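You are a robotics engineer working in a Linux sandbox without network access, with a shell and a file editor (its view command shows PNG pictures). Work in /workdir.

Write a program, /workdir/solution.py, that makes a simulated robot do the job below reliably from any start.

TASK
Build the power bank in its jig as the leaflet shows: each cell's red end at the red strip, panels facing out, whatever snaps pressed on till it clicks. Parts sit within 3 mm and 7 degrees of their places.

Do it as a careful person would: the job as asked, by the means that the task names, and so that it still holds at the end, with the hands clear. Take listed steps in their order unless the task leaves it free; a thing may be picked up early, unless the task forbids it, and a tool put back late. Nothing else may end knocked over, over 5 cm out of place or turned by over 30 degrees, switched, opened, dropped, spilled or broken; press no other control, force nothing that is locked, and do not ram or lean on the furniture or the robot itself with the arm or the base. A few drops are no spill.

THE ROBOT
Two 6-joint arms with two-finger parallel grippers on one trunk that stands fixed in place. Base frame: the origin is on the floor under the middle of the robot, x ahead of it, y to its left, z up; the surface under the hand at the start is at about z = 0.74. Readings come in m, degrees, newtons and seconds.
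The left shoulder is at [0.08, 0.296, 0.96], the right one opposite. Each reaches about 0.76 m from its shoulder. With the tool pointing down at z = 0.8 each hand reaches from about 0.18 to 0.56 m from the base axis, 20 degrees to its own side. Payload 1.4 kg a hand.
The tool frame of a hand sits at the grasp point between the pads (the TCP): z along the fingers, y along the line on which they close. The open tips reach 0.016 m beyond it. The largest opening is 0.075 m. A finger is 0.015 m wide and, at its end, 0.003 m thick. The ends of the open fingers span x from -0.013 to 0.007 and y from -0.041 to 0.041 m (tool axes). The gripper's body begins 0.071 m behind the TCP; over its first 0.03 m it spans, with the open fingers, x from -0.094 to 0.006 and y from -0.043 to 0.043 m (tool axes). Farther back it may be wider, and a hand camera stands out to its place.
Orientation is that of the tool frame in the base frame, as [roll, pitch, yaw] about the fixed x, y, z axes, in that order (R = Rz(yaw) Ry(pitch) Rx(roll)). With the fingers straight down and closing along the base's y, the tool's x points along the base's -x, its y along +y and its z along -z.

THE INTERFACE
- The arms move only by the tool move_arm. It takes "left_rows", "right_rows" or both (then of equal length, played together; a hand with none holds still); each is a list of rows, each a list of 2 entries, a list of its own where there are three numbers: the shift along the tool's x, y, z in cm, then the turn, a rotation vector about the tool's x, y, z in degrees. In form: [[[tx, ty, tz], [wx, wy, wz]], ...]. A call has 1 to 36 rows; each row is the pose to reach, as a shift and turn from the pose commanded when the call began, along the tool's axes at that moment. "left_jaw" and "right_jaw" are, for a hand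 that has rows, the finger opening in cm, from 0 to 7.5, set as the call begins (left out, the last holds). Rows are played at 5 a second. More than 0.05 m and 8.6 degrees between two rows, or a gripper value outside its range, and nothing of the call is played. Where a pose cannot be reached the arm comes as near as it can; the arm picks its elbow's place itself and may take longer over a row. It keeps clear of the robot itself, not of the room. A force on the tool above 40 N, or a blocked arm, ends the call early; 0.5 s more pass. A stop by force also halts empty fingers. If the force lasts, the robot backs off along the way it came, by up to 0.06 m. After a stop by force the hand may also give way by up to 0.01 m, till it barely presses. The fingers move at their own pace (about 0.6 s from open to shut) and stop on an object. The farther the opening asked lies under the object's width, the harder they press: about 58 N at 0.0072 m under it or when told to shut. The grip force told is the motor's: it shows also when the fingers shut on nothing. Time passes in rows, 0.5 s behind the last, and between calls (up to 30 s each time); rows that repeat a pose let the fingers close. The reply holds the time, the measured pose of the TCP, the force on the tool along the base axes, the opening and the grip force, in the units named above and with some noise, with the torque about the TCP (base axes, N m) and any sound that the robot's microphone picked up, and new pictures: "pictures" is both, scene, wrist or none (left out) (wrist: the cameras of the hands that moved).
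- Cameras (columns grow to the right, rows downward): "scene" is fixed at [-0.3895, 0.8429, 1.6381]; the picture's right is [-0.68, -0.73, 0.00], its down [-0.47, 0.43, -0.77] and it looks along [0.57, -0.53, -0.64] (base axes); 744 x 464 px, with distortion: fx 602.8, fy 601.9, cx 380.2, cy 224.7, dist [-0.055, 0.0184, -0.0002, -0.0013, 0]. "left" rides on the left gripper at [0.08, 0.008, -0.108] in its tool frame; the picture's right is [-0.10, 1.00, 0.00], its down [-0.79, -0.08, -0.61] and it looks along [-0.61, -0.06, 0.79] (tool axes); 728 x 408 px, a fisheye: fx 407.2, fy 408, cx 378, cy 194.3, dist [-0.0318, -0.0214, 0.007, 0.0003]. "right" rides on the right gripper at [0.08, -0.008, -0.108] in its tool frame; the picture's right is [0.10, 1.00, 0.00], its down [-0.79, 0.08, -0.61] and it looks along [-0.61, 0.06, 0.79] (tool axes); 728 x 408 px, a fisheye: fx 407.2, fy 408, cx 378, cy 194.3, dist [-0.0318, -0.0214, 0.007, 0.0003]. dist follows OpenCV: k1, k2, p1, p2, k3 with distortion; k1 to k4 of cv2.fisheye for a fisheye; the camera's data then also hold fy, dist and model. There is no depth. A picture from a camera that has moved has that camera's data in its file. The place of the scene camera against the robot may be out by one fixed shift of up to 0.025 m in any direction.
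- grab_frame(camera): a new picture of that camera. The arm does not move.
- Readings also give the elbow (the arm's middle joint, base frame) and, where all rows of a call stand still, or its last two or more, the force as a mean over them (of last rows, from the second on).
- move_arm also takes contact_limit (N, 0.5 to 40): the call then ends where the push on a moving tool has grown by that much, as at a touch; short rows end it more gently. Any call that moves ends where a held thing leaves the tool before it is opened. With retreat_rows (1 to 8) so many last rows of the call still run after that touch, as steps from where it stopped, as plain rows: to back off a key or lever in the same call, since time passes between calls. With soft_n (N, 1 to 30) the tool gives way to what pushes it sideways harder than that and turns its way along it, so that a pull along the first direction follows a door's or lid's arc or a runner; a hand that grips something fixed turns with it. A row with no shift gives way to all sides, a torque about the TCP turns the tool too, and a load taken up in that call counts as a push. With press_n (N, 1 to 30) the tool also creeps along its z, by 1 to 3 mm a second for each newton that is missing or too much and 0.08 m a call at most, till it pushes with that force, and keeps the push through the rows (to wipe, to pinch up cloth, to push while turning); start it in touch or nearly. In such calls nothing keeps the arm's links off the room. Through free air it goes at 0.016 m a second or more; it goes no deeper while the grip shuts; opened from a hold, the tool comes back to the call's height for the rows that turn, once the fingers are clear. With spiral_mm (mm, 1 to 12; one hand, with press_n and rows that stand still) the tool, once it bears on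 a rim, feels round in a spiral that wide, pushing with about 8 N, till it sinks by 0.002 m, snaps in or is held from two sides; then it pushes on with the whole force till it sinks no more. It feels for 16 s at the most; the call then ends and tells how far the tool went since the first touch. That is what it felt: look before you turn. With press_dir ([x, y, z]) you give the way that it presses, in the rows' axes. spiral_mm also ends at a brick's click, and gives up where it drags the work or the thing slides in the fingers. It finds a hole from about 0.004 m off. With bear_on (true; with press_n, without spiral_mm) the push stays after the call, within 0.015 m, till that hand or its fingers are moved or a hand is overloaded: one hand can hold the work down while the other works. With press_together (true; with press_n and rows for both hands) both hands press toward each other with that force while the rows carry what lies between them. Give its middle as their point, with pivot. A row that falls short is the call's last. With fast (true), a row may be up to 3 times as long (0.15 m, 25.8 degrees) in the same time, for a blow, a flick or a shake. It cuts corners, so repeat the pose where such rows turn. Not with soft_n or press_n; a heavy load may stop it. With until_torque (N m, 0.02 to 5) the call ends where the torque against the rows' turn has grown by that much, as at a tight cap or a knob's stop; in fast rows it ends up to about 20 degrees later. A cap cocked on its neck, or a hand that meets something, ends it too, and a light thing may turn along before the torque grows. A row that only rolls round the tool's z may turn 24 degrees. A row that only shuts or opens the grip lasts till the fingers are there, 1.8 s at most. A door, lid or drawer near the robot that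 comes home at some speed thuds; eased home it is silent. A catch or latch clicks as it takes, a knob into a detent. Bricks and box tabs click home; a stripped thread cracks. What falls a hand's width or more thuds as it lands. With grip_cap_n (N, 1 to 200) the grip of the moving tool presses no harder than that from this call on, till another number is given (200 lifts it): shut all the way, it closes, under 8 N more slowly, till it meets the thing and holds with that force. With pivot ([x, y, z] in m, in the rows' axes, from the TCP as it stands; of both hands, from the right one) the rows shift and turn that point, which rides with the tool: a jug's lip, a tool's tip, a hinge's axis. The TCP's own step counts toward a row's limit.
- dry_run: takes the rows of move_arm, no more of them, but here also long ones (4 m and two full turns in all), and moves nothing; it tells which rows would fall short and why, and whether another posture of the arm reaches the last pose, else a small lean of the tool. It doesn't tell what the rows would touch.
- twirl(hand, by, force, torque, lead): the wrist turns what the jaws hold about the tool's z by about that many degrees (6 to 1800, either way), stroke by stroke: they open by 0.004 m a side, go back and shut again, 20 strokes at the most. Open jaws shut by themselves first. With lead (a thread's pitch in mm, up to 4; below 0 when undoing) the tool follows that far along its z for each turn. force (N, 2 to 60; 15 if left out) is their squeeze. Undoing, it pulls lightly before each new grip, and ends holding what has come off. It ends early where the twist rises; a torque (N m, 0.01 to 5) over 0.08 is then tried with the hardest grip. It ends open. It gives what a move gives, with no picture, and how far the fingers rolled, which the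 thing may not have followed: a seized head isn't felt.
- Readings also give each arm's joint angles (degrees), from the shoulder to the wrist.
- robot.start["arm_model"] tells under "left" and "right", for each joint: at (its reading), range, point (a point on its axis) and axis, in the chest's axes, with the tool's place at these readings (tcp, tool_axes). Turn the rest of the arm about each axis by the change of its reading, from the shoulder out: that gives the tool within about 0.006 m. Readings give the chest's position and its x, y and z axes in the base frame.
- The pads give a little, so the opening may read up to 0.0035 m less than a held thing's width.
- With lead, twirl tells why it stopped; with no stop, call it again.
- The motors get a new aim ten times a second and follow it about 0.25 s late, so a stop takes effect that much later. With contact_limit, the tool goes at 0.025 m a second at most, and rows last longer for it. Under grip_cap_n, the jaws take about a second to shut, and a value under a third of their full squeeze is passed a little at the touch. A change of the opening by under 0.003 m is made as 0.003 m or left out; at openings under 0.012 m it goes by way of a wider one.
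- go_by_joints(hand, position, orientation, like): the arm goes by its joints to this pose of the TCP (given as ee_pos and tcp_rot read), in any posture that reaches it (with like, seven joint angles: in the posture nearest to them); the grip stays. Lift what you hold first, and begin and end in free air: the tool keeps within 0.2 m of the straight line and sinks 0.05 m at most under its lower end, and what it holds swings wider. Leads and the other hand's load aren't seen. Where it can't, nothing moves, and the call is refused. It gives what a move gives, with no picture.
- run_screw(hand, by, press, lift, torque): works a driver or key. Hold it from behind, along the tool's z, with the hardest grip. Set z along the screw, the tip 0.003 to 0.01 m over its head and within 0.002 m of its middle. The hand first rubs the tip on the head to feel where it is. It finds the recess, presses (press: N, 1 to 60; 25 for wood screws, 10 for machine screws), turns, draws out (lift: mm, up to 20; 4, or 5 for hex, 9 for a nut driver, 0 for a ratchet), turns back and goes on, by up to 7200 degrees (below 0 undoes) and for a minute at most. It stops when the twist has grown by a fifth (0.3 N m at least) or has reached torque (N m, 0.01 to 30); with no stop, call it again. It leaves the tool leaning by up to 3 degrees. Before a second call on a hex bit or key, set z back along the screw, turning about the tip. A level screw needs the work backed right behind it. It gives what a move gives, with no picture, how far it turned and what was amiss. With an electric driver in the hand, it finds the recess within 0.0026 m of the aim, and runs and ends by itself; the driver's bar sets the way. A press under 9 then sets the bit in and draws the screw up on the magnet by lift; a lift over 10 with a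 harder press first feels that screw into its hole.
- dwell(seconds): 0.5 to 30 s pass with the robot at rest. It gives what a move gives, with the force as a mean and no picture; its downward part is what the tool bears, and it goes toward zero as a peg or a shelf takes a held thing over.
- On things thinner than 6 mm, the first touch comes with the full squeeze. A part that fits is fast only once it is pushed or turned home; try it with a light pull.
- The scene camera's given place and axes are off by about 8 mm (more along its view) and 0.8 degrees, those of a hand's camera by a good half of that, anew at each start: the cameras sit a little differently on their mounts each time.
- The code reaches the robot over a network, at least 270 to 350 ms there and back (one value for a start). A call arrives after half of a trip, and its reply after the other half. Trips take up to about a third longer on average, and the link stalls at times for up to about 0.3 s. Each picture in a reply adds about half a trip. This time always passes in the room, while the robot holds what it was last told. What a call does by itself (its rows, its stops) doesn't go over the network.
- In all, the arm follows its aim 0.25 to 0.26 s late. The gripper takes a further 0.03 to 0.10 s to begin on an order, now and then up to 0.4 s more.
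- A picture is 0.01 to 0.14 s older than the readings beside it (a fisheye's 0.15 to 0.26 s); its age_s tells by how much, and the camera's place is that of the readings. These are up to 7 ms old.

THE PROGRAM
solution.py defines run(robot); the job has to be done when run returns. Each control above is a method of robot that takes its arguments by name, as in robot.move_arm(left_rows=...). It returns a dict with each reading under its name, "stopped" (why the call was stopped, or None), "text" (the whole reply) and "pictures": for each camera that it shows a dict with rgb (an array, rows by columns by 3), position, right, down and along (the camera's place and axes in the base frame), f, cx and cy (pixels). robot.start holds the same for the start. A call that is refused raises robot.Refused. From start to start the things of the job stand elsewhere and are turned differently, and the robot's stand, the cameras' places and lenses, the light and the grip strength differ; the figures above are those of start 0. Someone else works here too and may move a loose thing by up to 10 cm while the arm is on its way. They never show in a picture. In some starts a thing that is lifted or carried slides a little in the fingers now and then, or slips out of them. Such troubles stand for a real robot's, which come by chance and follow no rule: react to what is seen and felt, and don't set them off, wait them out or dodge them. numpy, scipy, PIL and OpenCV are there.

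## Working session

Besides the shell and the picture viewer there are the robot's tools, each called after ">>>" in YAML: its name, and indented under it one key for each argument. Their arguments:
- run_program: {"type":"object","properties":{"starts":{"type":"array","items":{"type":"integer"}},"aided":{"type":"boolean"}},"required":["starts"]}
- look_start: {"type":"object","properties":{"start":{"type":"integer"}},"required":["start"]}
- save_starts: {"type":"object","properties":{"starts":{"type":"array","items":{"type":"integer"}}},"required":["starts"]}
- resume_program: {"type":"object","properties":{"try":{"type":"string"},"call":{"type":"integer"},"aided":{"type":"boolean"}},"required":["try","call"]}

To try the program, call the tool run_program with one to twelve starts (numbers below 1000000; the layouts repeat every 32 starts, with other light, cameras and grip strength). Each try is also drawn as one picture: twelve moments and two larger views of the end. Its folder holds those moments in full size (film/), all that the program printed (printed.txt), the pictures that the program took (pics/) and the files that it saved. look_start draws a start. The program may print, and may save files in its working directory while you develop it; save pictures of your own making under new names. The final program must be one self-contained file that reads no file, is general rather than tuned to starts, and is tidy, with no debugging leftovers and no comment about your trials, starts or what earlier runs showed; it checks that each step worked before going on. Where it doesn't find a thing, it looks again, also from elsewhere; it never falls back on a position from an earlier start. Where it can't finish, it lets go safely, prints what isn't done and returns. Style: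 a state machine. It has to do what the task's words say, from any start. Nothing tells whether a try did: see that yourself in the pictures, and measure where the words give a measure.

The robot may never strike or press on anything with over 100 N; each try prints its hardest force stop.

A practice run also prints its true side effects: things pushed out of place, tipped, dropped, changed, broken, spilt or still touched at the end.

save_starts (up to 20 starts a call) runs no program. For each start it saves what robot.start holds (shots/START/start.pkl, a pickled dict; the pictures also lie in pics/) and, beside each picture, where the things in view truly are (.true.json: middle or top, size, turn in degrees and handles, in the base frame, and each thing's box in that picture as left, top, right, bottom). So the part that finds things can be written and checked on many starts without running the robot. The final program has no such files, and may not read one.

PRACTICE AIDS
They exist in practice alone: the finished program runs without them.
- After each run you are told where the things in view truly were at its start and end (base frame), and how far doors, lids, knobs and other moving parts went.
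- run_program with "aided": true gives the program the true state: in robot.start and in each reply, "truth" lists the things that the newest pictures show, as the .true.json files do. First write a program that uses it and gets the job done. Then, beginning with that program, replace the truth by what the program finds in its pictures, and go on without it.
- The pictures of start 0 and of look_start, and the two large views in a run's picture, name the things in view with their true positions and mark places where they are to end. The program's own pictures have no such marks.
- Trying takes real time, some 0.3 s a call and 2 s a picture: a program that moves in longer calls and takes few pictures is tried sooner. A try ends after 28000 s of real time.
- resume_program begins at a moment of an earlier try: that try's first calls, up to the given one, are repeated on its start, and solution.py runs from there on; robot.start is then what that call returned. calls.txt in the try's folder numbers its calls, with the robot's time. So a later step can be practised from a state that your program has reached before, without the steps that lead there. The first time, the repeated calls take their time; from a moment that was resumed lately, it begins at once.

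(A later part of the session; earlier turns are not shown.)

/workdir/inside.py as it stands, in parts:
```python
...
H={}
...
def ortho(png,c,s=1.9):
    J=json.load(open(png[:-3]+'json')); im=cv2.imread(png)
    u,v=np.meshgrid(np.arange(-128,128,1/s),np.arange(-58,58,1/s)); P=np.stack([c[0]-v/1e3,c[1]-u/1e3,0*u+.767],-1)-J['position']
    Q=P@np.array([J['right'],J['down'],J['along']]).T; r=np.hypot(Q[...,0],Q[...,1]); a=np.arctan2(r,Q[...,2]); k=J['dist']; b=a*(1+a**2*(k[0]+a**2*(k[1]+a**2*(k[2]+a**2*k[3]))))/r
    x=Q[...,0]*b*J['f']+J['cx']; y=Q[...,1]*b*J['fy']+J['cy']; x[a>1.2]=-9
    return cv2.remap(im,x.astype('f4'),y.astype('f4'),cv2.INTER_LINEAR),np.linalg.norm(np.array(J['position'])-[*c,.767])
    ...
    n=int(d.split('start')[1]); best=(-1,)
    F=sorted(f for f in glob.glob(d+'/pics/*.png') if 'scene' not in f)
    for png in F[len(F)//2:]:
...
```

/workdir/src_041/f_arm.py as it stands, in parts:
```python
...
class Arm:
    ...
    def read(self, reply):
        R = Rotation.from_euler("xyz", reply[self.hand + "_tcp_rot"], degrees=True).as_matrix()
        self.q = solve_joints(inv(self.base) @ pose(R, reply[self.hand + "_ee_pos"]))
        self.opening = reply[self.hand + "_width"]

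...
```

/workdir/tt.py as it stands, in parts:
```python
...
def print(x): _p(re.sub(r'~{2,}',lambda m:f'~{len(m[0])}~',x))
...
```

>>> run_program:
  starts: [1024,1025,1026,1027,1028,1029,1030,1031,1033,1035,1039,1042]
  aided: false

```text
start 1024: the program ran to its end; ended at 1069 s after 549 calls; force stops 0; side effects: none; picture: runs/043_start1024/film.png
truly, at the start (base frame, m): black contact strip middle [0.54, 0.417, 0.757], turned -80.0 degrees; red contact strip middle [0.585, 0.425, 0.757], turned -80.0 degrees; white lamp panel middle [0.316, -0.075, 0.76], turned -101.0 degrees; orange port panel middle [0.307, -0.124, 0.76], turned -101.0 degrees; green circuit board middle [0.294, -0.188, 0.761], turned -101.0 degrees; green cell middle [0.26, 0.55, 0.749], turned 141.0 degrees; green cell middle [0.475, 0.566, 0.754], turned 21.0 degrees; green cell middle [0.459, 0.456, 0.759], turned -91.0 degrees; green cell middle [0.471, 0.381, 0.758], turned -80.0 degrees; green cell middle [0.493, 0.335, 0.759], turned -76.0 degrees; green cell middle [0.274, 0.142, 0.749], turned -65.0 degrees; charge display middle [0.576, -0.205, 0.747], turned 156.0 degrees; yellow cell bar middle [0.367, -0.207, 0.758], turned -101.0 degrees; yellow cell bar middle [0.414, -0.217, 0.758], turned -101.0 degrees; power bank lid middle [0.547, 0.034, 0.762], turned -99.0 degrees; red lamp button middle [0.371, -0.338, 0.753], turned 13.0 degrees
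truly, at the end (base frame, m): orange port panel middle [0.423, -0.014, 0.761], turned -89.0 degrees; power bank lid middle [0.423, 0.089, 0.782], turned -90.0 degrees; red lamp button middle [0.423, 0.167, 0.783], turned -18.0 degrees; cell board middle [0.52, 0.414, 0.747], turned -80.0 degrees; kit board middle [0.347, -0.203, 0.748], turned -101.0 degrees
The power bank is built.

start 1025: the program ran to its end; ended at 1011 s after 512 calls; force stops 0; side effects: none; picture: runs/043_start1025/film.png
truly, at the start (base frame, m): black contact strip middle [0.533, 0.4, 0.757], turned -90.0 degrees; red contact strip middle [0.579, 0.4, 0.757], turned -90.0 degrees; white lamp panel middle [0.326, -0.162, 0.76], turned -68.0 degrees; orange port panel middle [0.344, -0.209, 0.76], turned -68.0 degrees; green circuit board middle [0.368, -0.269, 0.761], turned -68.0 degrees; green cell middle [0.534, 0.631, 0.749], turned -112.0 degrees; green cell middle [0.459, 0.472, 0.758], turned -90.0 degrees; green cell middle [0.405, 0.424, 0.755], turned 95.0 degrees; green cell middle [0.245, 0.233, 0.749], turned -32.0 degrees; green cell middle [0.459, 0.328, 0.758], turned -90.0 degrees; green cell middle [0.449, 0.242, 0.751], turned -105.0 degrees; charge display middle [0.344, -0.237, 0.755], turned -66.0 degrees; yellow cell bar middle [0.44, -0.246, 0.758], turned -68.0 degrees; yellow cell bar middle [0.484, -0.229, 0.758], turned -68.0 degrees; power bank lid middle [0.615, 0.125, 0.762], turned -94.0 degrees; red lamp button middle [0.36, -0.039, 0.745], turned 41.0 degrees
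truly, at the end (base frame, m): white lamp panel middle [0.472, 0.193, 0.761], turned -90.0 degrees; orange port panel middle [0.471, -0.014, 0.761], turned -90.0 degrees; power bank lid middle [0.472, 0.09, 0.782], turned -90.0 degrees; red lamp button middle [0.472, 0.168, 0.783], turned 69.0 degrees; cell board middle [0.513, 0.4, 0.747], turned -90.0 degrees; kit board middle [0.421, -0.256, 0.748], turned -68.0 degrees
The power bank is built.

start 1026: the program ran to its end; ended at 1422 s after 706 calls; force stops 0; side effects: none; picture: runs/043_start1026/film.png
truly, at the start (base frame, m): black contact strip middle [0.54, 0.352, 0.757], turned -91.0 degrees; red contact strip middle [0.586, 0.351, 0.757], turned -91.0 degrees; white lamp panel middle [0.537, -0.148, 0.76], turned -105.0 degrees; orange port panel middle [0.524, -0.196, 0.76], turned -105.0 degrees; green circuit board middle [0.506, -0.259, 0.761], turned -105.0 degrees; green cell middle [0.494, 0.558, 0.749], turned 0.0 degrees; green cell middle [0.265, 0.402, 0.749], turned 97.0 degrees; green cell middle [0.358, 0.4, 0.749], turned 162.0 degrees; green cell middle [0.49, 0.35, 0.757], turned -122.0 degrees; green cell middle [0.329, 0.306, 0.749], turned 125.0 degrees; green cell middle [0.421, 0.172, 0.749], turned -92.0 degrees; charge display middle [0.543, -0.408, 0.755], turned -7.0 degrees; yellow cell bar middle [0.578, -0.283, 0.758], turned -105.0 degrees; yellow cell bar middle [0.624, -0.296, 0.758], turned -105.0 degrees; power bank lid middle [0.598, 0.048, 0.762], turned -86.0 degrees; red lamp button middle [0.655, -0.328, 0.747], turned 75.0 degrees
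truly, at the end (base frame, m): white lamp panel middle [0.473, 0.143, 0.761], turned -90.0 degrees; orange port panel middle [0.473, -0.065, 0.761], turned -90.0 degrees; power bank lid middle [0.473, 0.039, 0.782], turned -90.0 degrees; red lamp button middle [0.473, 0.117, 0.783], turned -10.0 degrees; cell board middle [0.52, 0.352, 0.747], turned -91.0 degrees
The power bank is built.

start 1027: the program ran to its end; ended at 999 s after 498 calls; force stops 0; side effects: none; picture: runs/043_start1027/film.png
truly, at the start (base frame, m): black contact strip middle [0.483, 0.3, 0.757], turned -90.0 degrees; red contact strip middle [0.529, 0.3, 0.757], turned -90.0 degrees; white lamp panel middle [0.448, -0.23, 0.76], turned -96.0 degrees; orange port panel middle [0.443, -0.28, 0.76], turned -96.0 degrees; green circuit board middle [0.436, -0.344, 0.761], turned -96.0 degrees; green cell middle [0.35, 0.509, 0.749], turned -149.0 degrees; green cell middle [0.306, 0.373, 0.749], turned 71.0 degrees; green cell middle [0.409, 0.324, 0.758], turned -90.0 degrees; green cell middle [0.364, 0.251, 0.756], turned -100.0 degrees; green cell middle [0.409, 0.228, 0.758], turned -90.0 degrees; green cell middle [0.433, 0.177, 0.76], turned 136.0 degrees; charge display middle [0.301, -0.354, 0.747], turned 71.0 degrees; yellow cell bar middle [0.51, -0.357, 0.758], turned -96.0 degrees; yellow cell bar middle [0.558, -0.362, 0.758], turned -96.0 degrees; power bank lid middle [0.591, -0.005, 0.762], turned -90.0 degrees; red lamp button middle [0.53, -0.159, 0.745], turned -11.0 degrees
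truly, at the end (base frame, m): white lamp panel middle [0.423, 0.093, 0.761], turned -90.0 degrees; orange port panel middle [0.423, -0.114, 0.761], turned -90.0 degrees; power bank lid middle [0.423, -0.011, 0.782], turned -90.0 degrees; red lamp button middle [0.423, 0.067, 0.783], turned -147.0 degrees; kit board middle [0.489, -0.355, 0.748], turned -96.0 degrees; cell board middle [0.463, 0.3, 0.747], turned -90.0 degrees
The power bank is built.

start 1028: the program ran to its end; ended at 1198 s after 608 calls; force stops 0; side effects: none; picture: runs/043_start1028/film.png
truly, at the start (base frame, m): black contact strip middle [0.485, 0.351, 0.757], turned -88.0 degrees; red contact strip middle [0.53, 0.352, 0.757], turned -88.0 degrees; white lamp panel middle [0.415, -0.142, 0.76], turned -93.0 degrees; orange port panel middle [0.412, -0.192, 0.76], turned -93.0 degrees; green circuit board middle [0.409, -0.257, 0.761], turned -93.0 degrees; green cell middle [0.304, 0.435, 0.749], turned -67.0 degrees; green cell middle [0.417, 0.435, 0.757], turned 126.0 degrees; green cell middle [0.398, 0.379, 0.76], turned -101.0 degrees; green cell middle [0.383, 0.323, 0.758], turned 90.0 degrees; green cell middle [0.413, 0.276, 0.758], turned -88.0 degrees; green cell middle [0.428, 0.204, 0.756], turned -167.0 degrees; charge display middle [0.227, -0.312, 0.747], turned -138.0 degrees; yellow cell bar middle [0.484, -0.265, 0.758], turned -93.0 degrees; yellow cell bar middle [0.532, -0.267, 0.758], turned -93.0 degrees; power bank lid middle [0.58, 0.015, 0.762], turned -113.0 degrees; red lamp button middle [0.477, -0.435, 0.745], turned -154.0 degrees
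truly, at the end (base frame, m): white lamp panel middle [0.421, 0.143, 0.761], turned -90.0 degrees; orange port panel middle [0.421, -0.064, 0.761], turned -90.0 degrees; power bank lid middle [0.421, 0.04, 0.782], turned -90.0 degrees; red lamp button middle [0.421, 0.118, 0.783], turned -75.0 degrees; cell board middle [0.464, 0.35, 0.747], turned -88.0 degrees; kit board middle [0.463, -0.265, 0.748], turned -92.0 degrees
The power bank is built.

start 1029: the program ran to its end; ended at 969 s after 501 calls; force stops 0; side effects: none; picture: runs/043_start1029/film.png
truly, at the start (base frame, m): black contact strip middle [0.516, 0.381, 0.757], turned -90.0 degrees; red contact strip middle [0.562, 0.38, 0.757], turned -90.0 degrees; white lamp panel middle [0.453, -0.185, 0.76], turned -87.0 degrees; orange port panel middle [0.456, -0.235, 0.76], turned -87.0 degrees; green circuit board middle [0.459, -0.3, 0.761], turned -87.0 degrees; green cell middle [0.455, 0.532, 0.755], turned -13.0 degrees; green cell middle [0.304, 0.356, 0.749], turned 3.0 degrees; green cell middle [0.442, 0.405, 0.758], turned -90.0 degrees; green cell middle [0.395, 0.381, 0.756], turned 108.0 degrees; green cell middle [0.419, 0.264, 0.76], turned 167.0 degrees; green cell middle [0.278, 0.165, 0.749], turned -163.0 degrees; charge display middle [0.354, -0.188, 0.747], turned 150.0 degrees; yellow cell bar middle [0.534, -0.301, 0.758], turned -87.0 degrees; yellow cell bar middle [0.582, -0.299, 0.758], turned -87.0 degrees; power bank lid middle [0.59, 0.09, 0.762], turned -72.0 degrees; red lamp button middle [0.497, -0.406, 0.753], turned 85.0 degrees
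truly, at the end (base frame, m): orange port panel middle [0.423, -0.063, 0.761], turned -90.0 degrees; power bank lid middle [0.423, 0.041, 0.782], turned -90.0 degrees; red lamp button middle [0.423, 0.119, 0.783], turned 63.0 degrees; cell board middle [0.496, 0.381, 0.747], turned -90.0 degrees; kit board middle [0.505, -0.294, 0.748], turned -87.0 degrees
The power bank is built.

start 1030: the program ran to its end; ended at 1581 s after 728 calls; force stops 0; side effects: none; picture: runs/043_start1030/film.png
truly, at the start (base frame, m): black contact strip middle [0.586, 0.35, 0.757], turned -92.0 degrees; red contact strip middle [0.632, 0.349, 0.757], turned -92.0 degrees; white lamp panel middle [0.498, -0.176, 0.76], turned -89.0 degrees; orange port panel middle [0.499, -0.226, 0.76], turned -89.0 degrees; green circuit board middle [0.5, -0.291, 0.761], turned -89.0 degrees; green cell middle [0.588, 0.572, 0.749], turned 121.0 degrees; green cell middle [0.515, 0.425, 0.758], turned -92.0 degrees; green cell middle [0.513, 0.377, 0.758], turned -92.0 degrees; green cell middle [0.511, 0.329, 0.758], turned -92.0 degrees; green cell middle [0.543, 0.268, 0.758], turned 135.0 degrees; green cell middle [0.477, 0.19, 0.749], turned 53.0 degrees; charge display middle [0.305, -0.068, 0.747], turned 56.0 degrees; yellow cell bar middle [0.575, -0.294, 0.758], turned -89.0 degrees; yellow cell bar middle [0.623, -0.294, 0.758], turned -89.0 degrees; power bank lid middle [0.719, 0.061, 0.762], turned 86.0 degrees; red lamp button middle [0.592, -0.164, 0.753], turned 152.0 degrees
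truly, at the end (base frame, m): white lamp panel middle [0.522, 0.142, 0.761], turned -90.0 degrees; orange port panel middle [0.521, -0.064, 0.761], turned -89.0 degrees; power bank lid middle [0.521, 0.039, 0.782], turned -90.0 degrees; red lamp button middle [0.521, 0.117, 0.783], turned -168.0 degrees; cell board middle [0.567, 0.351, 0.747], turned -92.0 degrees
The power bank is built.

start 1031: the program ran to its end; ended at 1285 s after 636 calls; force stops 0; side effects: none; picture: runs/043_start1031/film.png
truly, at the start (base frame, m): black contact strip middle [0.636, 0.441, 0.757], turned -91.0 degrees; red contact strip middle [0.682, 0.44, 0.757], turned -91.0 degrees; white lamp panel middle [0.451, -0.077, 0.76], turned -85.0 degrees; orange port panel middle [0.456, -0.127, 0.76], turned -85.0 degrees; green circuit board middle [0.462, -0.191, 0.761], turned -85.0 degrees; green cell middle [0.341, 0.608, 0.749], turned -174.0 degrees; green cell middle [0.563, 0.514, 0.758], turned -91.0 degrees; green cell middle [0.512, 0.468, 0.755], turned -99.0 degrees; green cell middle [0.514, 0.409, 0.756], turned 100.0 degrees; green cell middle [0.561, 0.37, 0.758], turned -91.0 degrees; green cell middle [0.458, 0.309, 0.749], turned 42.0 degrees; charge display middle [0.319, 0.108, 0.747], turned 89.0 degrees; yellow cell bar middle [0.537, -0.189, 0.758], turned -85.0 degrees; yellow cell bar middle [0.585, -0.185, 0.758], turned -85.0 degrees; power bank lid middle [0.639, 0.106, 0.762], turned -93.0 degrees; red lamp button middle [0.769, -0.232, 0.745], turned 24.0 degrees
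truly, at the end (base frame, m): white lamp panel middle [0.523, 0.244, 0.761], turned -90.0 degrees; orange port panel middle [0.523, 0.037, 0.761], turned -90.0 degrees; power bank lid middle [0.523, 0.141, 0.782], turned -91.0 degrees; red lamp button middle [0.524, 0.219, 0.783], turned 69.0 degrees
The power bank is built.

start 1033: the program ran to its end; ended at 1190 s after 596 calls; force stops 0; side effects: none; picture: runs/043_start1033/film.png
truly, at the start (base frame, m): black contact strip middle [0.668, 0.361, 0.757], turned -93.0 degrees; red contact strip middle [0.714, 0.359, 0.757], turned -93.0 degrees; white lamp panel middle [0.464, -0.121, 0.76], turned -96.0 degrees; orange port panel middle [0.46, -0.171, 0.76], turned -96.0 degrees; green circuit board middle [0.453, -0.235, 0.761], turned -96.0 degrees; green cell middle [0.393, 0.461, 0.749], turned -160.0 degrees; green cell middle [0.618, 0.425, 0.76], turned -29.0 degrees; green cell middle [0.294, 0.346, 0.749], turned -171.0 degrees; green cell middle [0.593, 0.341, 0.758], turned -93.0 degrees; green cell middle [0.522, 0.303, 0.753], turned 73.0 degrees; green cell middle [0.4, 0.222, 0.749], turned -96.0 degrees; charge display middle [0.396, -0.428, 0.747], turned 147.0 degrees; yellow cell bar middle [0.527, -0.248, 0.758], turned -96.0 degrees; yellow cell bar middle [0.575, -0.252, 0.758], turned -96.0 degrees; power bank lid middle [0.678, 0.078, 0.762], turned 105.0 degrees; red lamp button middle [0.658, -0.164, 0.745], turned 139.0 degrees
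truly, at the end (base frame, m): white lamp panel middle [0.521, 0.145, 0.761], turned -90.0 degrees; orange port panel middle [0.522, -0.063, 0.761], turned -90.0 degrees; power bank lid middle [0.521, 0.041, 0.782], turned -90.0 degrees; red lamp button middle [0.521, 0.119, 0.783], turned 179.0 degrees
The power bank is built.

start 1035: the program ran to its end; ended at 1237 s after 597 calls; force stops 0; side effects: none; picture: runs/043_start1035/film.png
truly, at the start (base frame, m): black contact strip middle [0.596, 0.415, 0.757], turned -71.0 degrees; red contact strip middle [0.64, 0.43, 0.757], turned -71.0 degrees; white lamp panel middle [0.459, -0.1, 0.76], turned -90.0 degrees; orange port panel middle [0.459, -0.15, 0.76], turned -90.0 degrees; green circuit board middle [0.459, -0.215, 0.761], turned -90.0 degrees; green cell middle [0.525, 0.545, 0.756], turned 33.0 degrees; green cell middle [0.503, 0.46, 0.758], turned -71.0 degrees; green cell middle [0.296, 0.38, 0.749], turned 29.0 degrees; green cell middle [0.534, 0.369, 0.758], turned -71.0 degrees; green cell middle [0.549, 0.324, 0.758], turned -71.0 degrees; green cell middle [0.352, 0.19, 0.749], turned 13.0 degrees; charge display middle [0.339, -0.144, 0.747], turned 72.0 degrees; yellow cell bar middle [0.534, -0.22, 0.758], turned -90.0 degrees; yellow cell bar middle [0.582, -0.22, 0.758], turned -90.0 degrees; power bank lid middle [0.641, 0.078, 0.762], turned -103.0 degrees; red lamp button middle [0.713, -0.293, 0.745], turned 173.0 degrees
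truly, at the end (base frame, m): white lamp panel middle [0.472, 0.193, 0.761], turned -90.0 degrees; orange port panel middle [0.472, -0.014, 0.761], turned -90.0 degrees; power bank lid middle [0.472, 0.09, 0.782], turned -90.0 degrees; red lamp button middle [0.472, 0.168, 0.783], turned -156.0 degrees; cell board middle [0.576, 0.41, 0.747], turned -71.0 degrees
The power bank is built.

start 1039: the program ran to its end; ended at 1032 s after 537 calls; force stops 0; side effects: none; picture: runs/043_start1039/film.png
truly, at the start (base frame, m): black contact strip middle [0.594, 0.387, 0.757], turned -95.0 degrees; red contact strip middle [0.64, 0.383, 0.757], turned -95.0 degrees; white lamp panel middle [0.471, -0.195, 0.76], turned -88.0 degrees; orange port panel middle [0.473, -0.245, 0.76], turned -88.0 degrees; green circuit board middle [0.475, -0.31, 0.761], turned -88.0 degrees; green cell middle [0.538, 0.551, 0.754], turned 13.0 degrees; green cell middle [0.454, 0.595, 0.749], turned 109.0 degrees; green cell middle [0.523, 0.418, 0.758], turned -95.0 degrees; green cell middle [0.289, 0.295, 0.749], turned -24.0 degrees; green cell middle [0.455, 0.315, 0.754], turned 65.0 degrees; green cell middle [0.44, 0.279, 0.753], turned -79.0 degrees; charge display middle [0.653, -0.073, 0.747], turned 32.0 degrees; yellow cell bar middle [0.55, -0.312, 0.758], turned -88.0 degrees; yellow cell bar middle [0.598, -0.311, 0.758], turned -88.0 degrees; power bank lid middle [0.635, 0.082, 0.762], turned -93.0 degrees; red lamp button middle [0.368, -0.008, 0.745], turned 106.0 degrees
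truly, at the end (base frame, m): white lamp panel middle [0.471, 0.143, 0.761], turned -90.0 degrees; orange port panel middle [0.471, -0.064, 0.761], turned -90.0 degrees; power bank lid middle [0.471, 0.039, 0.782], turned -90.0 degrees; red lamp button middle [0.471, 0.117, 0.783], turned 18.0 degrees; kit board middle [0.524, -0.31, 0.748], turned -88.0 degrees; cell board middle [0.576, 0.389, 0.747], turned -95.0 degrees
The power bank is built.

start 1042: the program ran to its end; ended at 1139 s after 553 calls; force stops 0; side effects: none; picture: runs/043_start1042/film.png
truly, at the start (base frame, m): black contact strip middle [0.495, 0.296, 0.757], turned -89.0 degrees; red contact strip middle [0.541, 0.297, 0.757], turned -89.0 degrees; white lamp panel middle [0.409, -0.201, 0.76], turned -93.0 degrees; orange port panel middle [0.406, -0.251, 0.76], turned -93.0 degrees; green circuit board middle [0.403, -0.316, 0.761], turned -93.0 degrees; green cell middle [0.34, 0.537, 0.749], turned -152.0 degrees; green cell middle [0.205, 0.276, 0.749], turned -83.0 degrees; green cell middle [0.384, 0.293, 0.757], turned -90.0 degrees; green cell middle [0.39, 0.269, 0.758], turned 91.0 degrees; green cell middle [0.215, 0.134, 0.749], turned -133.0 degrees; green cell middle [0.383, 0.17, 0.757], turned 100.0 degrees; charge display middle [0.593, -0.309, 0.747], turned 149.0 degrees; yellow cell bar middle [0.477, -0.325, 0.758], turned -93.0 degrees; yellow cell bar middle [0.525, -0.327, 0.758], turned -93.0 degrees; power bank lid middle [0.538, 0.01, 0.762], turned -90.0 degrees; red lamp button middle [0.323, -0.359, 0.745], turned -1.0 degrees
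truly, at the end (base frame, m): black contact strip middle [0.387, 0.007, 0.758], turned -90.0 degrees; red contact strip middle [0.456, 0.007, 0.758], turned -90.0 degrees; white lamp panel middle [0.421, 0.093, 0.761], turned -90.0 degrees; orange port panel middle [0.421, -0.114, 0.761], turned -90.0 degrees; green circuit board middle [0.421, -0.09, 0.758], turned -90.0 degrees; green cell middle [0.421, -0.048, 0.758], turned -90.0 degrees; green cell middle [0.421, 0.041, 0.758], turned -90.0 degrees; green cell middle [0.421, 0.018, 0.758], turned -90.0 degrees; green cell middle [0.421, 0.063, 0.758], turned -90.0 degrees; green cell middle [0.421, -0.026, 0.758], turned -90.0 degrees; green cell middle [0.421, -0.004, 0.758], turned -90.0 degrees; charge display middle [0.421, -0.081, 0.764], turned -90.0 degrees; yellow cell bar middle [0.405, 0.007, 0.77], turned -90.0 degrees; yellow cell bar middle [0.437, 0.007, 0.77], turned -90.0 degrees; power bank lid middle [0.421, -0.011, 0.782], turned -90.0 degrees; red lamp button middle [0.421, 0.067, 0.783], turned 131.0 degrees
The power bank is built.
```

```bash
cd /workdir && BARS=1 python3 inside.py '043_*' && cp v/a.png v/bars.png && python3 inside.py '043_*' && cp v/a.png v/cells.png; python3 - <<'E'
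import glob,cv2,numpy as np
ims=[]
for d in sorted(glob.glob('runs/04[23]_*')):
    im=cv2.imread(sorted(glob.glob(d+'/film/*.png'))[-1]); h,w=im.shape[:2]
    im=cv2.resize(im,(310,194),interpolation=cv2.INTER_AREA); cv2.putText(im,d[-4:],(3,14),0,.5,(255,255,255),1); ims.append(im)
cv2.imwrite('v/ends.png',np.vstack([np.hstack(ims[i:i+4]) for i in range(0,24,4)]))
E
```

```text
(no output)
```

View /workdir/v/bars.png

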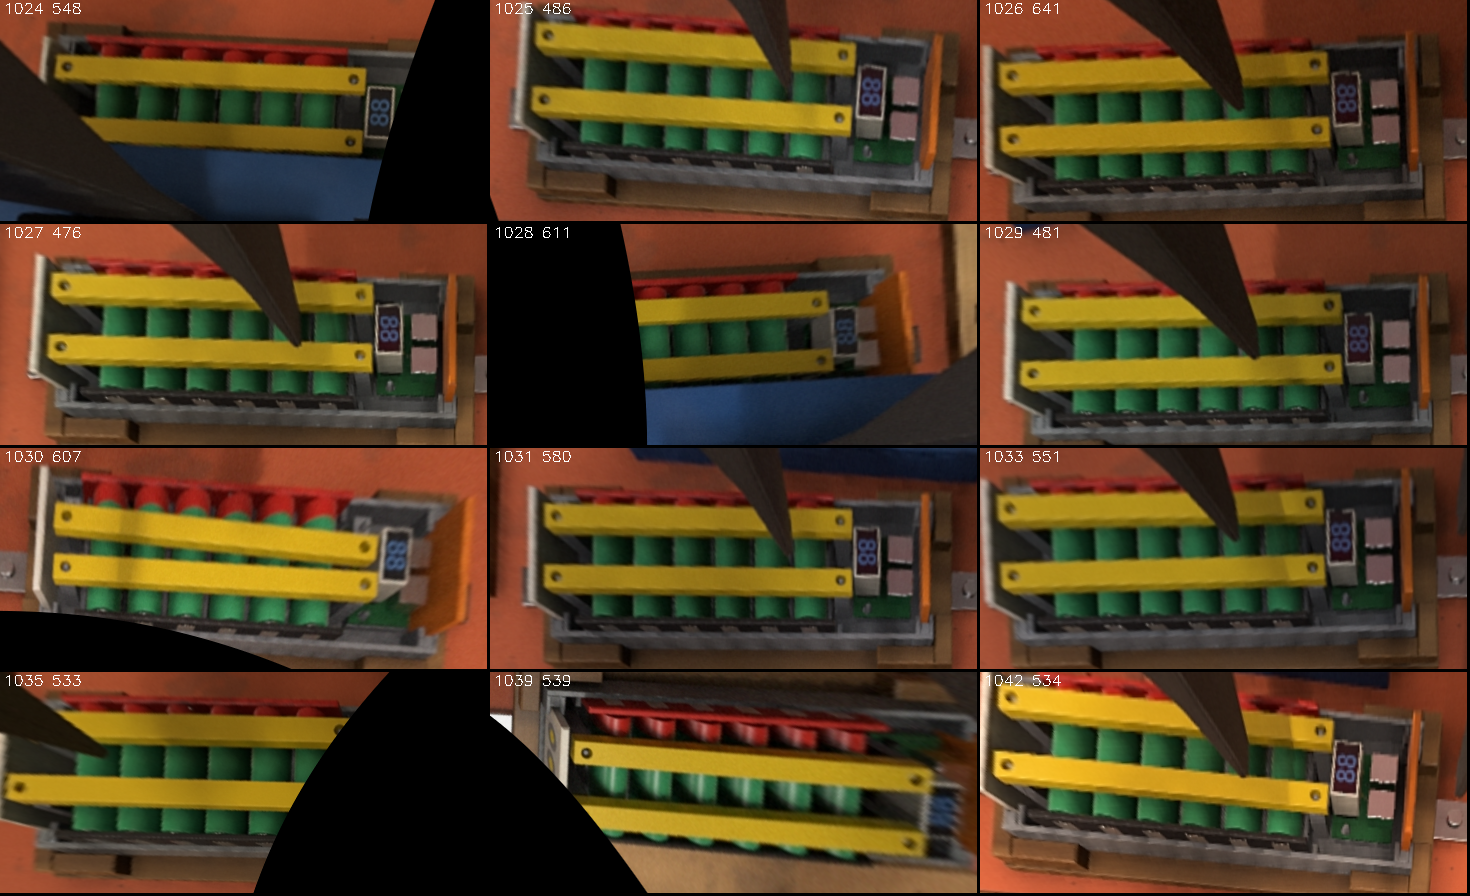

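View /workdir/v/cells.png

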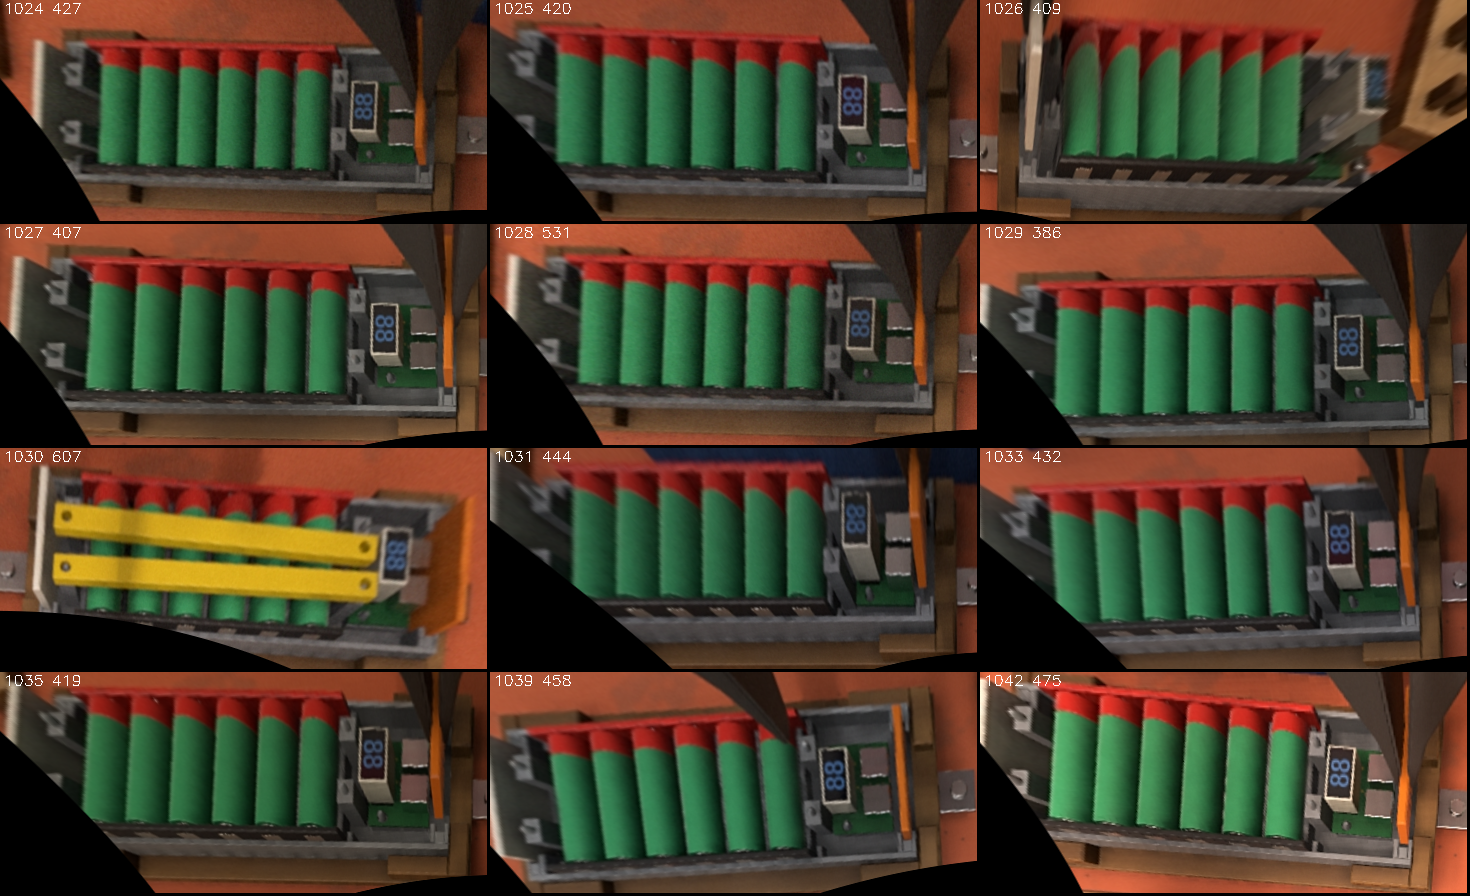

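View /workdir/v/ends.png

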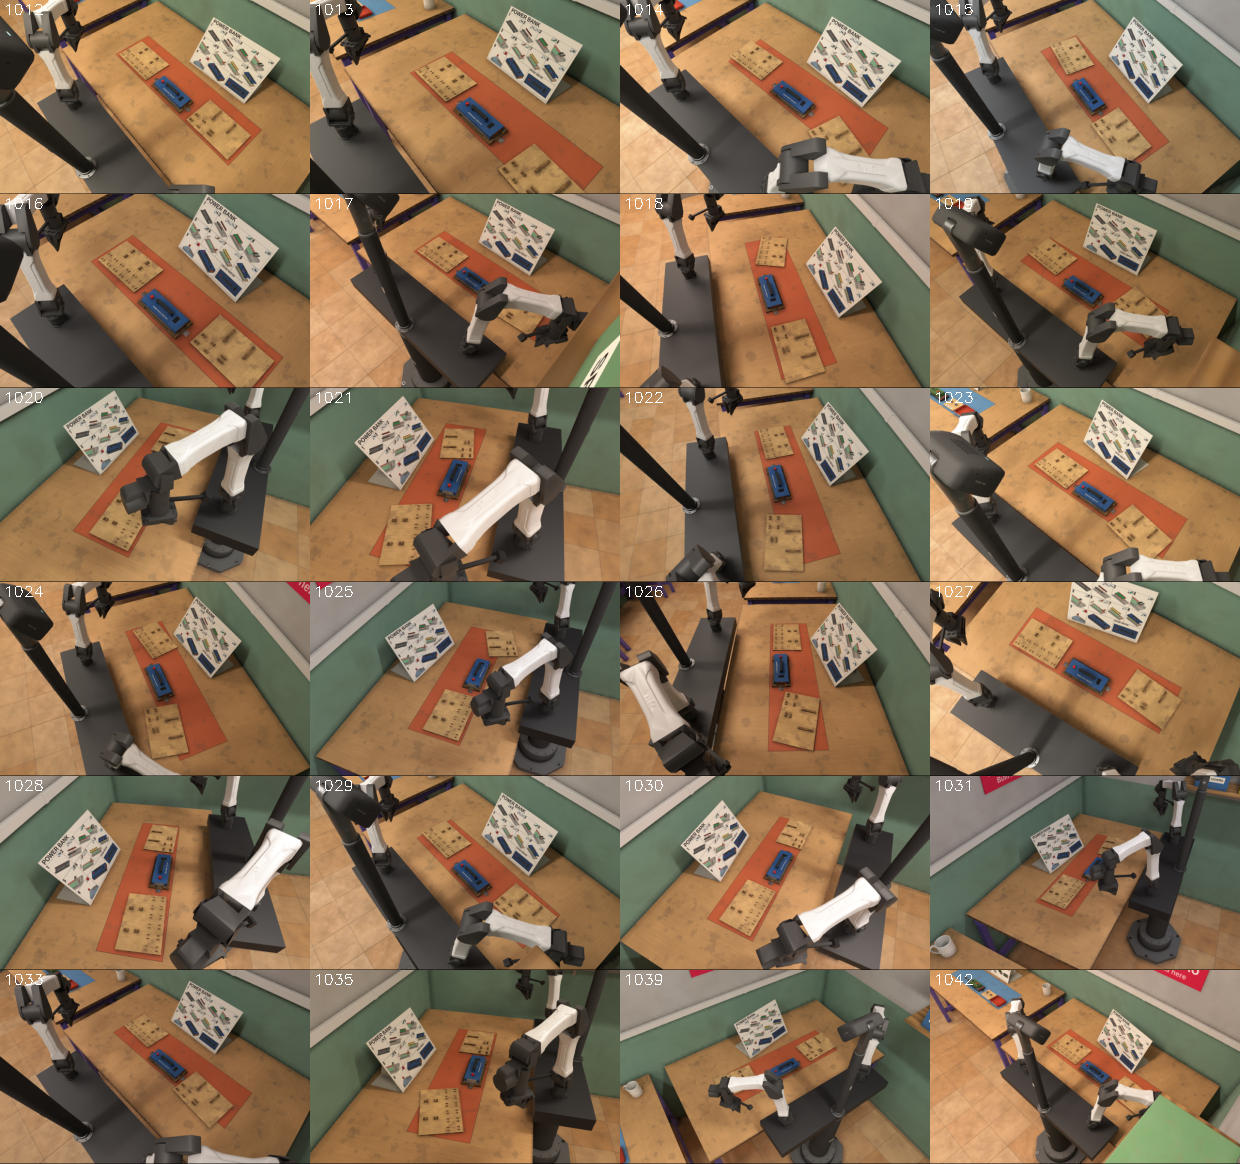

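```bash
cd /workdir && cat > seq.py <<'E'
import sys,glob,json,re,cv2,numpy as np
src=open('inside.py').read().split('ims=[]')[0]; exec(src)
d,a,b=sys.argv[1],int(sys.argv[2]),int(sys.argv[3]); n=int(d.split('start')[1]); ims=[]
for png in sorted(f for f in glob.glob('runs/'+d+'/pics/*.png') if 'scene' not in f):
    k=int(png.split('/')[-1].split('_')[0])
    if a<=k<=b:
        o,r=ortho(png,H[n%32],1.25)
        if r>.3 or (o.sum(-1)==0).mean()>.6: continue
        cv2.putText(o,png.split('/')[-1][:-4],(3,13),0,.5,(255,255,255),1); ims.append(np.pad(o,((0,3),(0,3),(0,0))))
print(len(ims))
while len(ims)%5: ims.append(ims[0]*0)
cv2.imwrite('v/a.png',np.vstack([np.hstack(ims[i:i+5]) for i in range(0,len(ims),5)]))
E
python3 seq.py 043_start1030 560 800; ls runs/043_start1030/pics | grep png | tail -50 | tr '\n' ' '
```

```text
25
443_right.png 454_right.png 456_right.png 459_right.png 472_right.png 475_right.png 479_right.png 500_right.png 516_right.png 517_right.png 520_right.png 524_right.png 536_right.png 540_right.png 566_right.png 570_right.png 571_right.png 593_right.png 603_right.png 607_left.png 609_left.png 611_left.png 613_left.png 625_left.png 627_left.png 629_left.png 636_left.png 639_left.png 640_left.png 644_left.png 661_left.png 664_left.png 678_left.png 691_left.png 700_right.png 703_left.png 705_left.png 719_left.png 720_left.png 729_left.png 736_left.png 738_left.png 740_left.png 746_left.png 755_right.png 757_right.png 765_right.png 767_right.png 770_right.png 782_left.png 
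```

View /workdir/v/a.png

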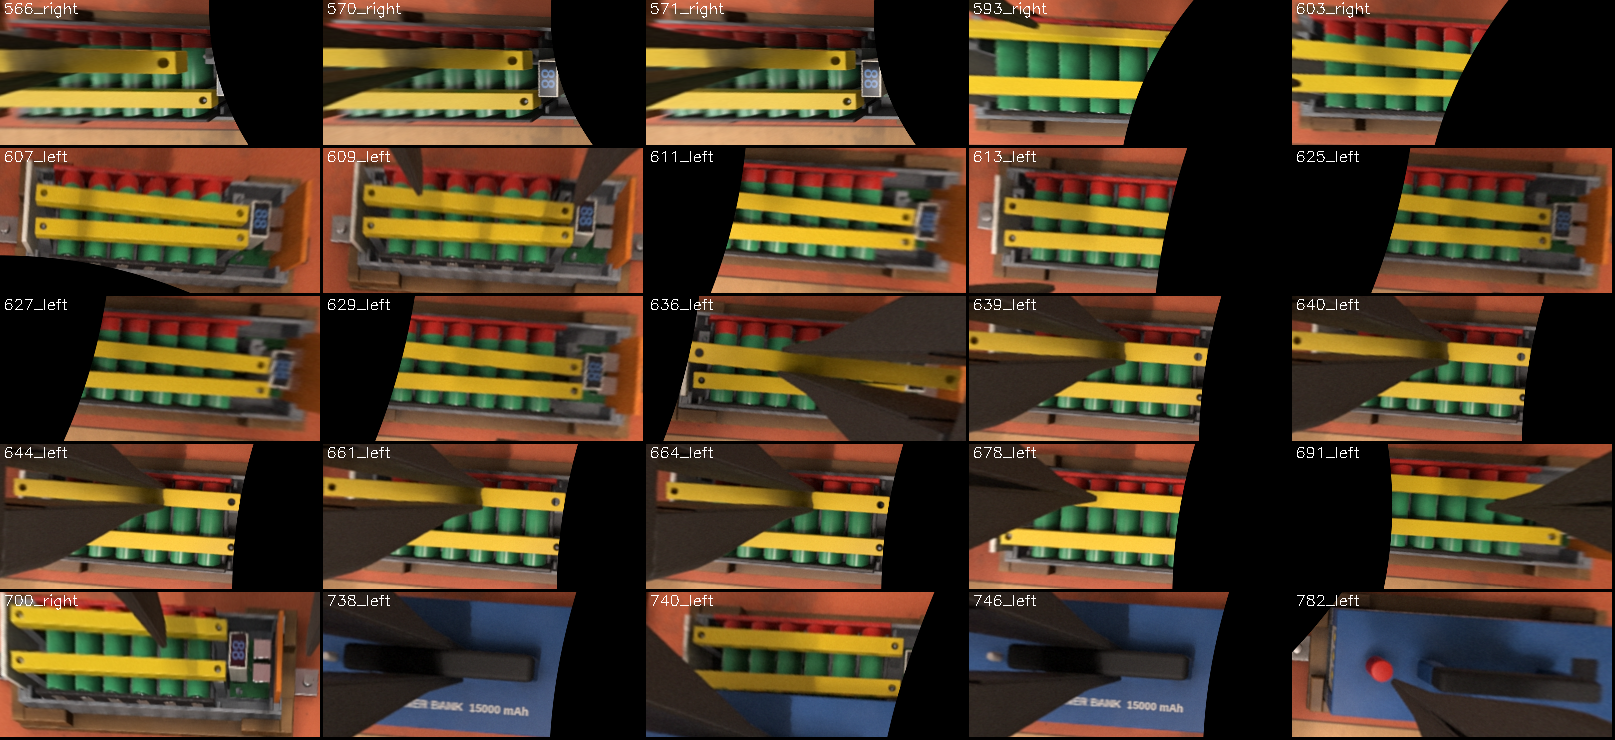

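```bash
cd /workdir && cat > sheet.py <<'E'
import sys,glob,cv2,numpy as np
d,a,b=sys.argv[1],int(sys.argv[2]),int(sys.argv[3]); ims=[]
for png in sorted(f for f in glob.glob('runs/'+d+'/pics/*.png') if 'scene' not in f):
    k=int(png.split('/')[-1].split('_')[0])
    if a<=k<=b:
        o=cv2.resize(cv2.imread(png),(200,112),interpolation=cv2.INTER_AREA); cv2.putText(o,png.split('/')[-1][:5],(3,13),0,.45,(255,255,255),1); ims.append(o)
print(len(ims))
while len(ims)%8: ims.append(ims[0]*0)
cv2.imwrite(sys.argv[4],np.vstack([np.hstack(ims[i:i+8]) for i in range(0,len(ims),8)]))
E
python3 sheet.py 043_start1026 290 800 v/s1.png; python3 sheet.py 042_start1013 290 800 v/s2.png
```

```text
70
82
```

View /workdir/v/s1.png

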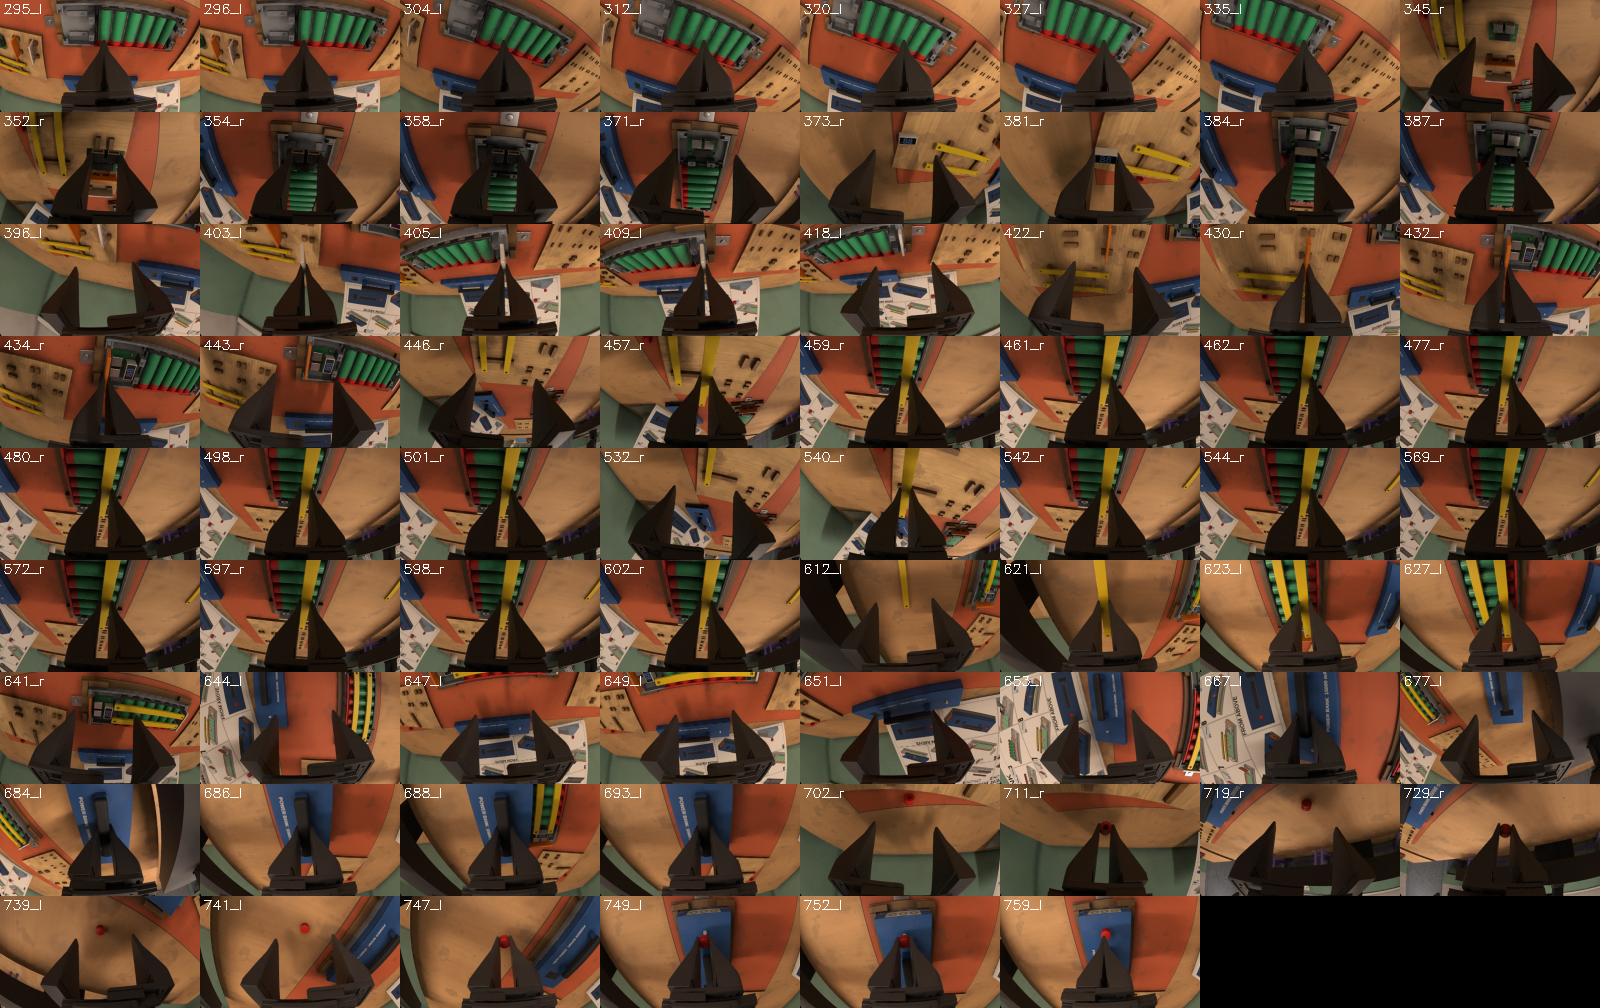

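View /workdir/v/s2.png

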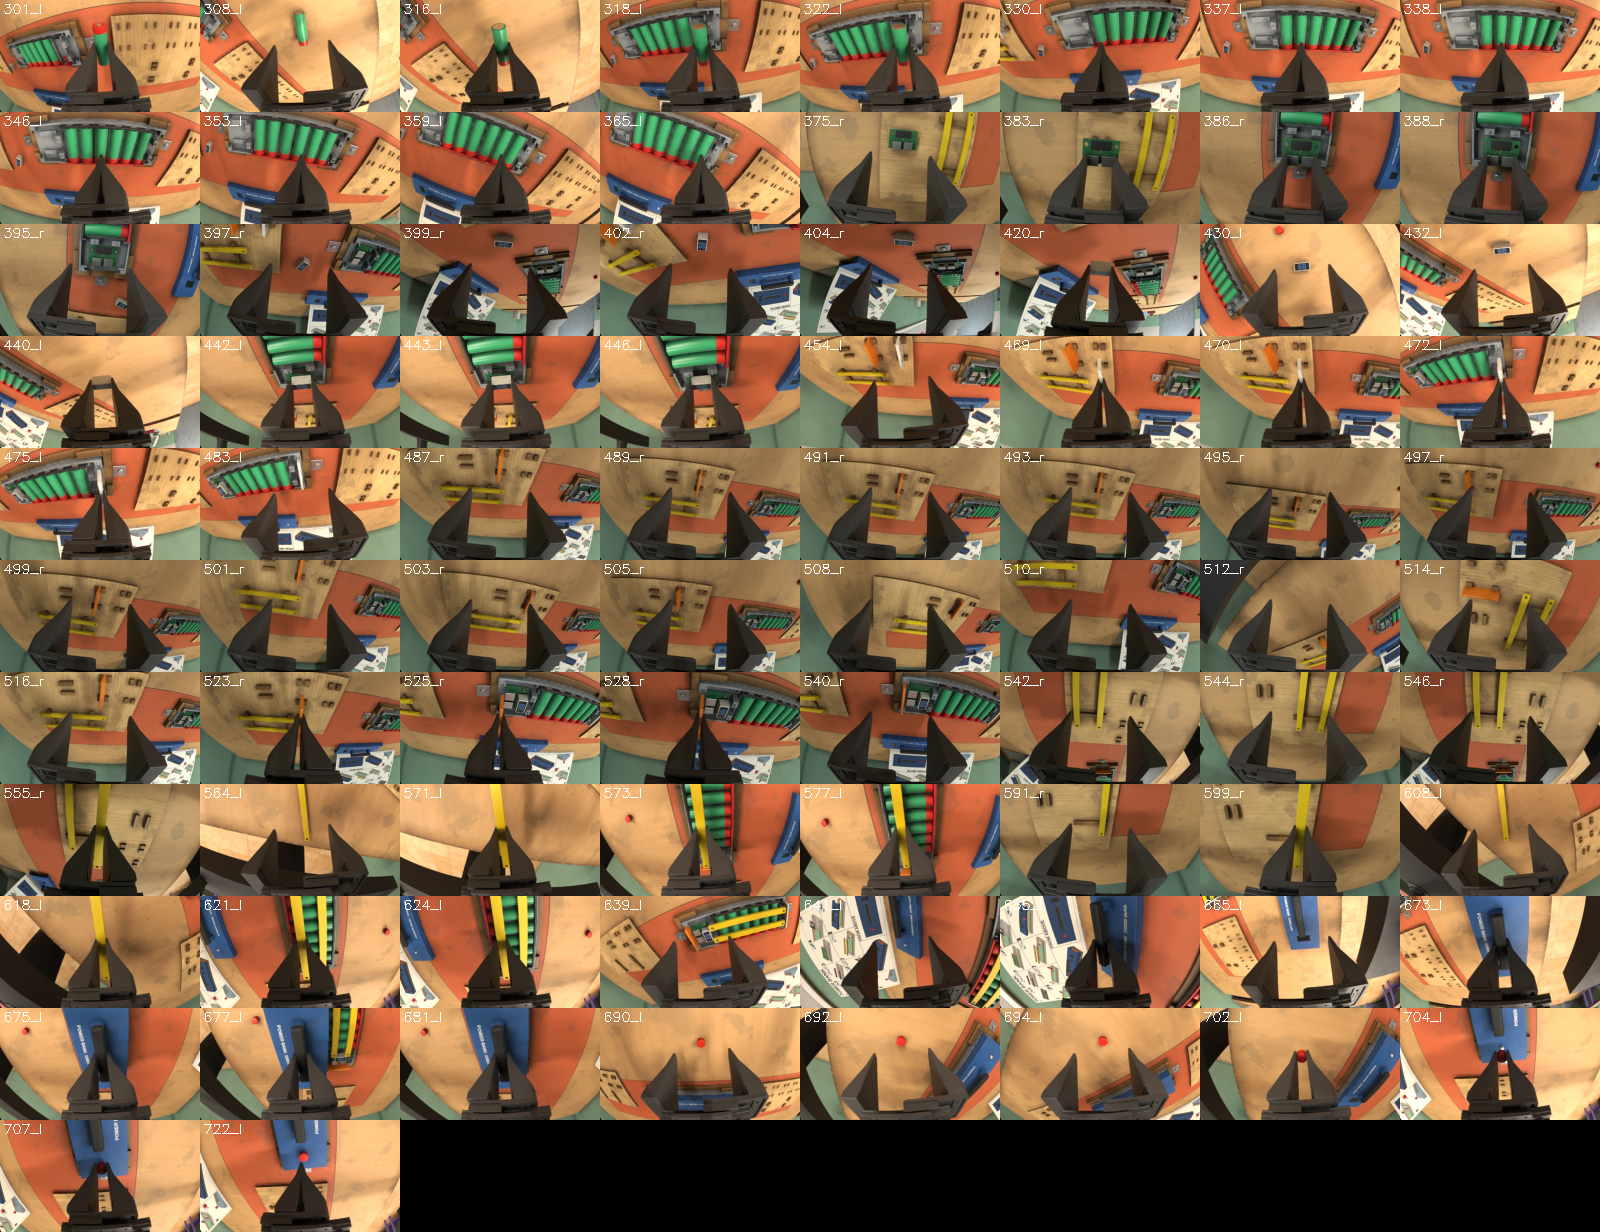

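```bash
cd /workdir && for d in runs/04[23]_*; do cmp -s solution.py $d/solution.py && echo -n "same " || echo -n "DIFF "; done; echo; cat runs/04[23]_*/printed.txt | sort | uniq -c; python3 -m py_compile solution.py && echo compiles
```

```text
same same same same same same same same same same same same same same same same same same same same same same same same 
     24 The power bank is built.
compiles
```

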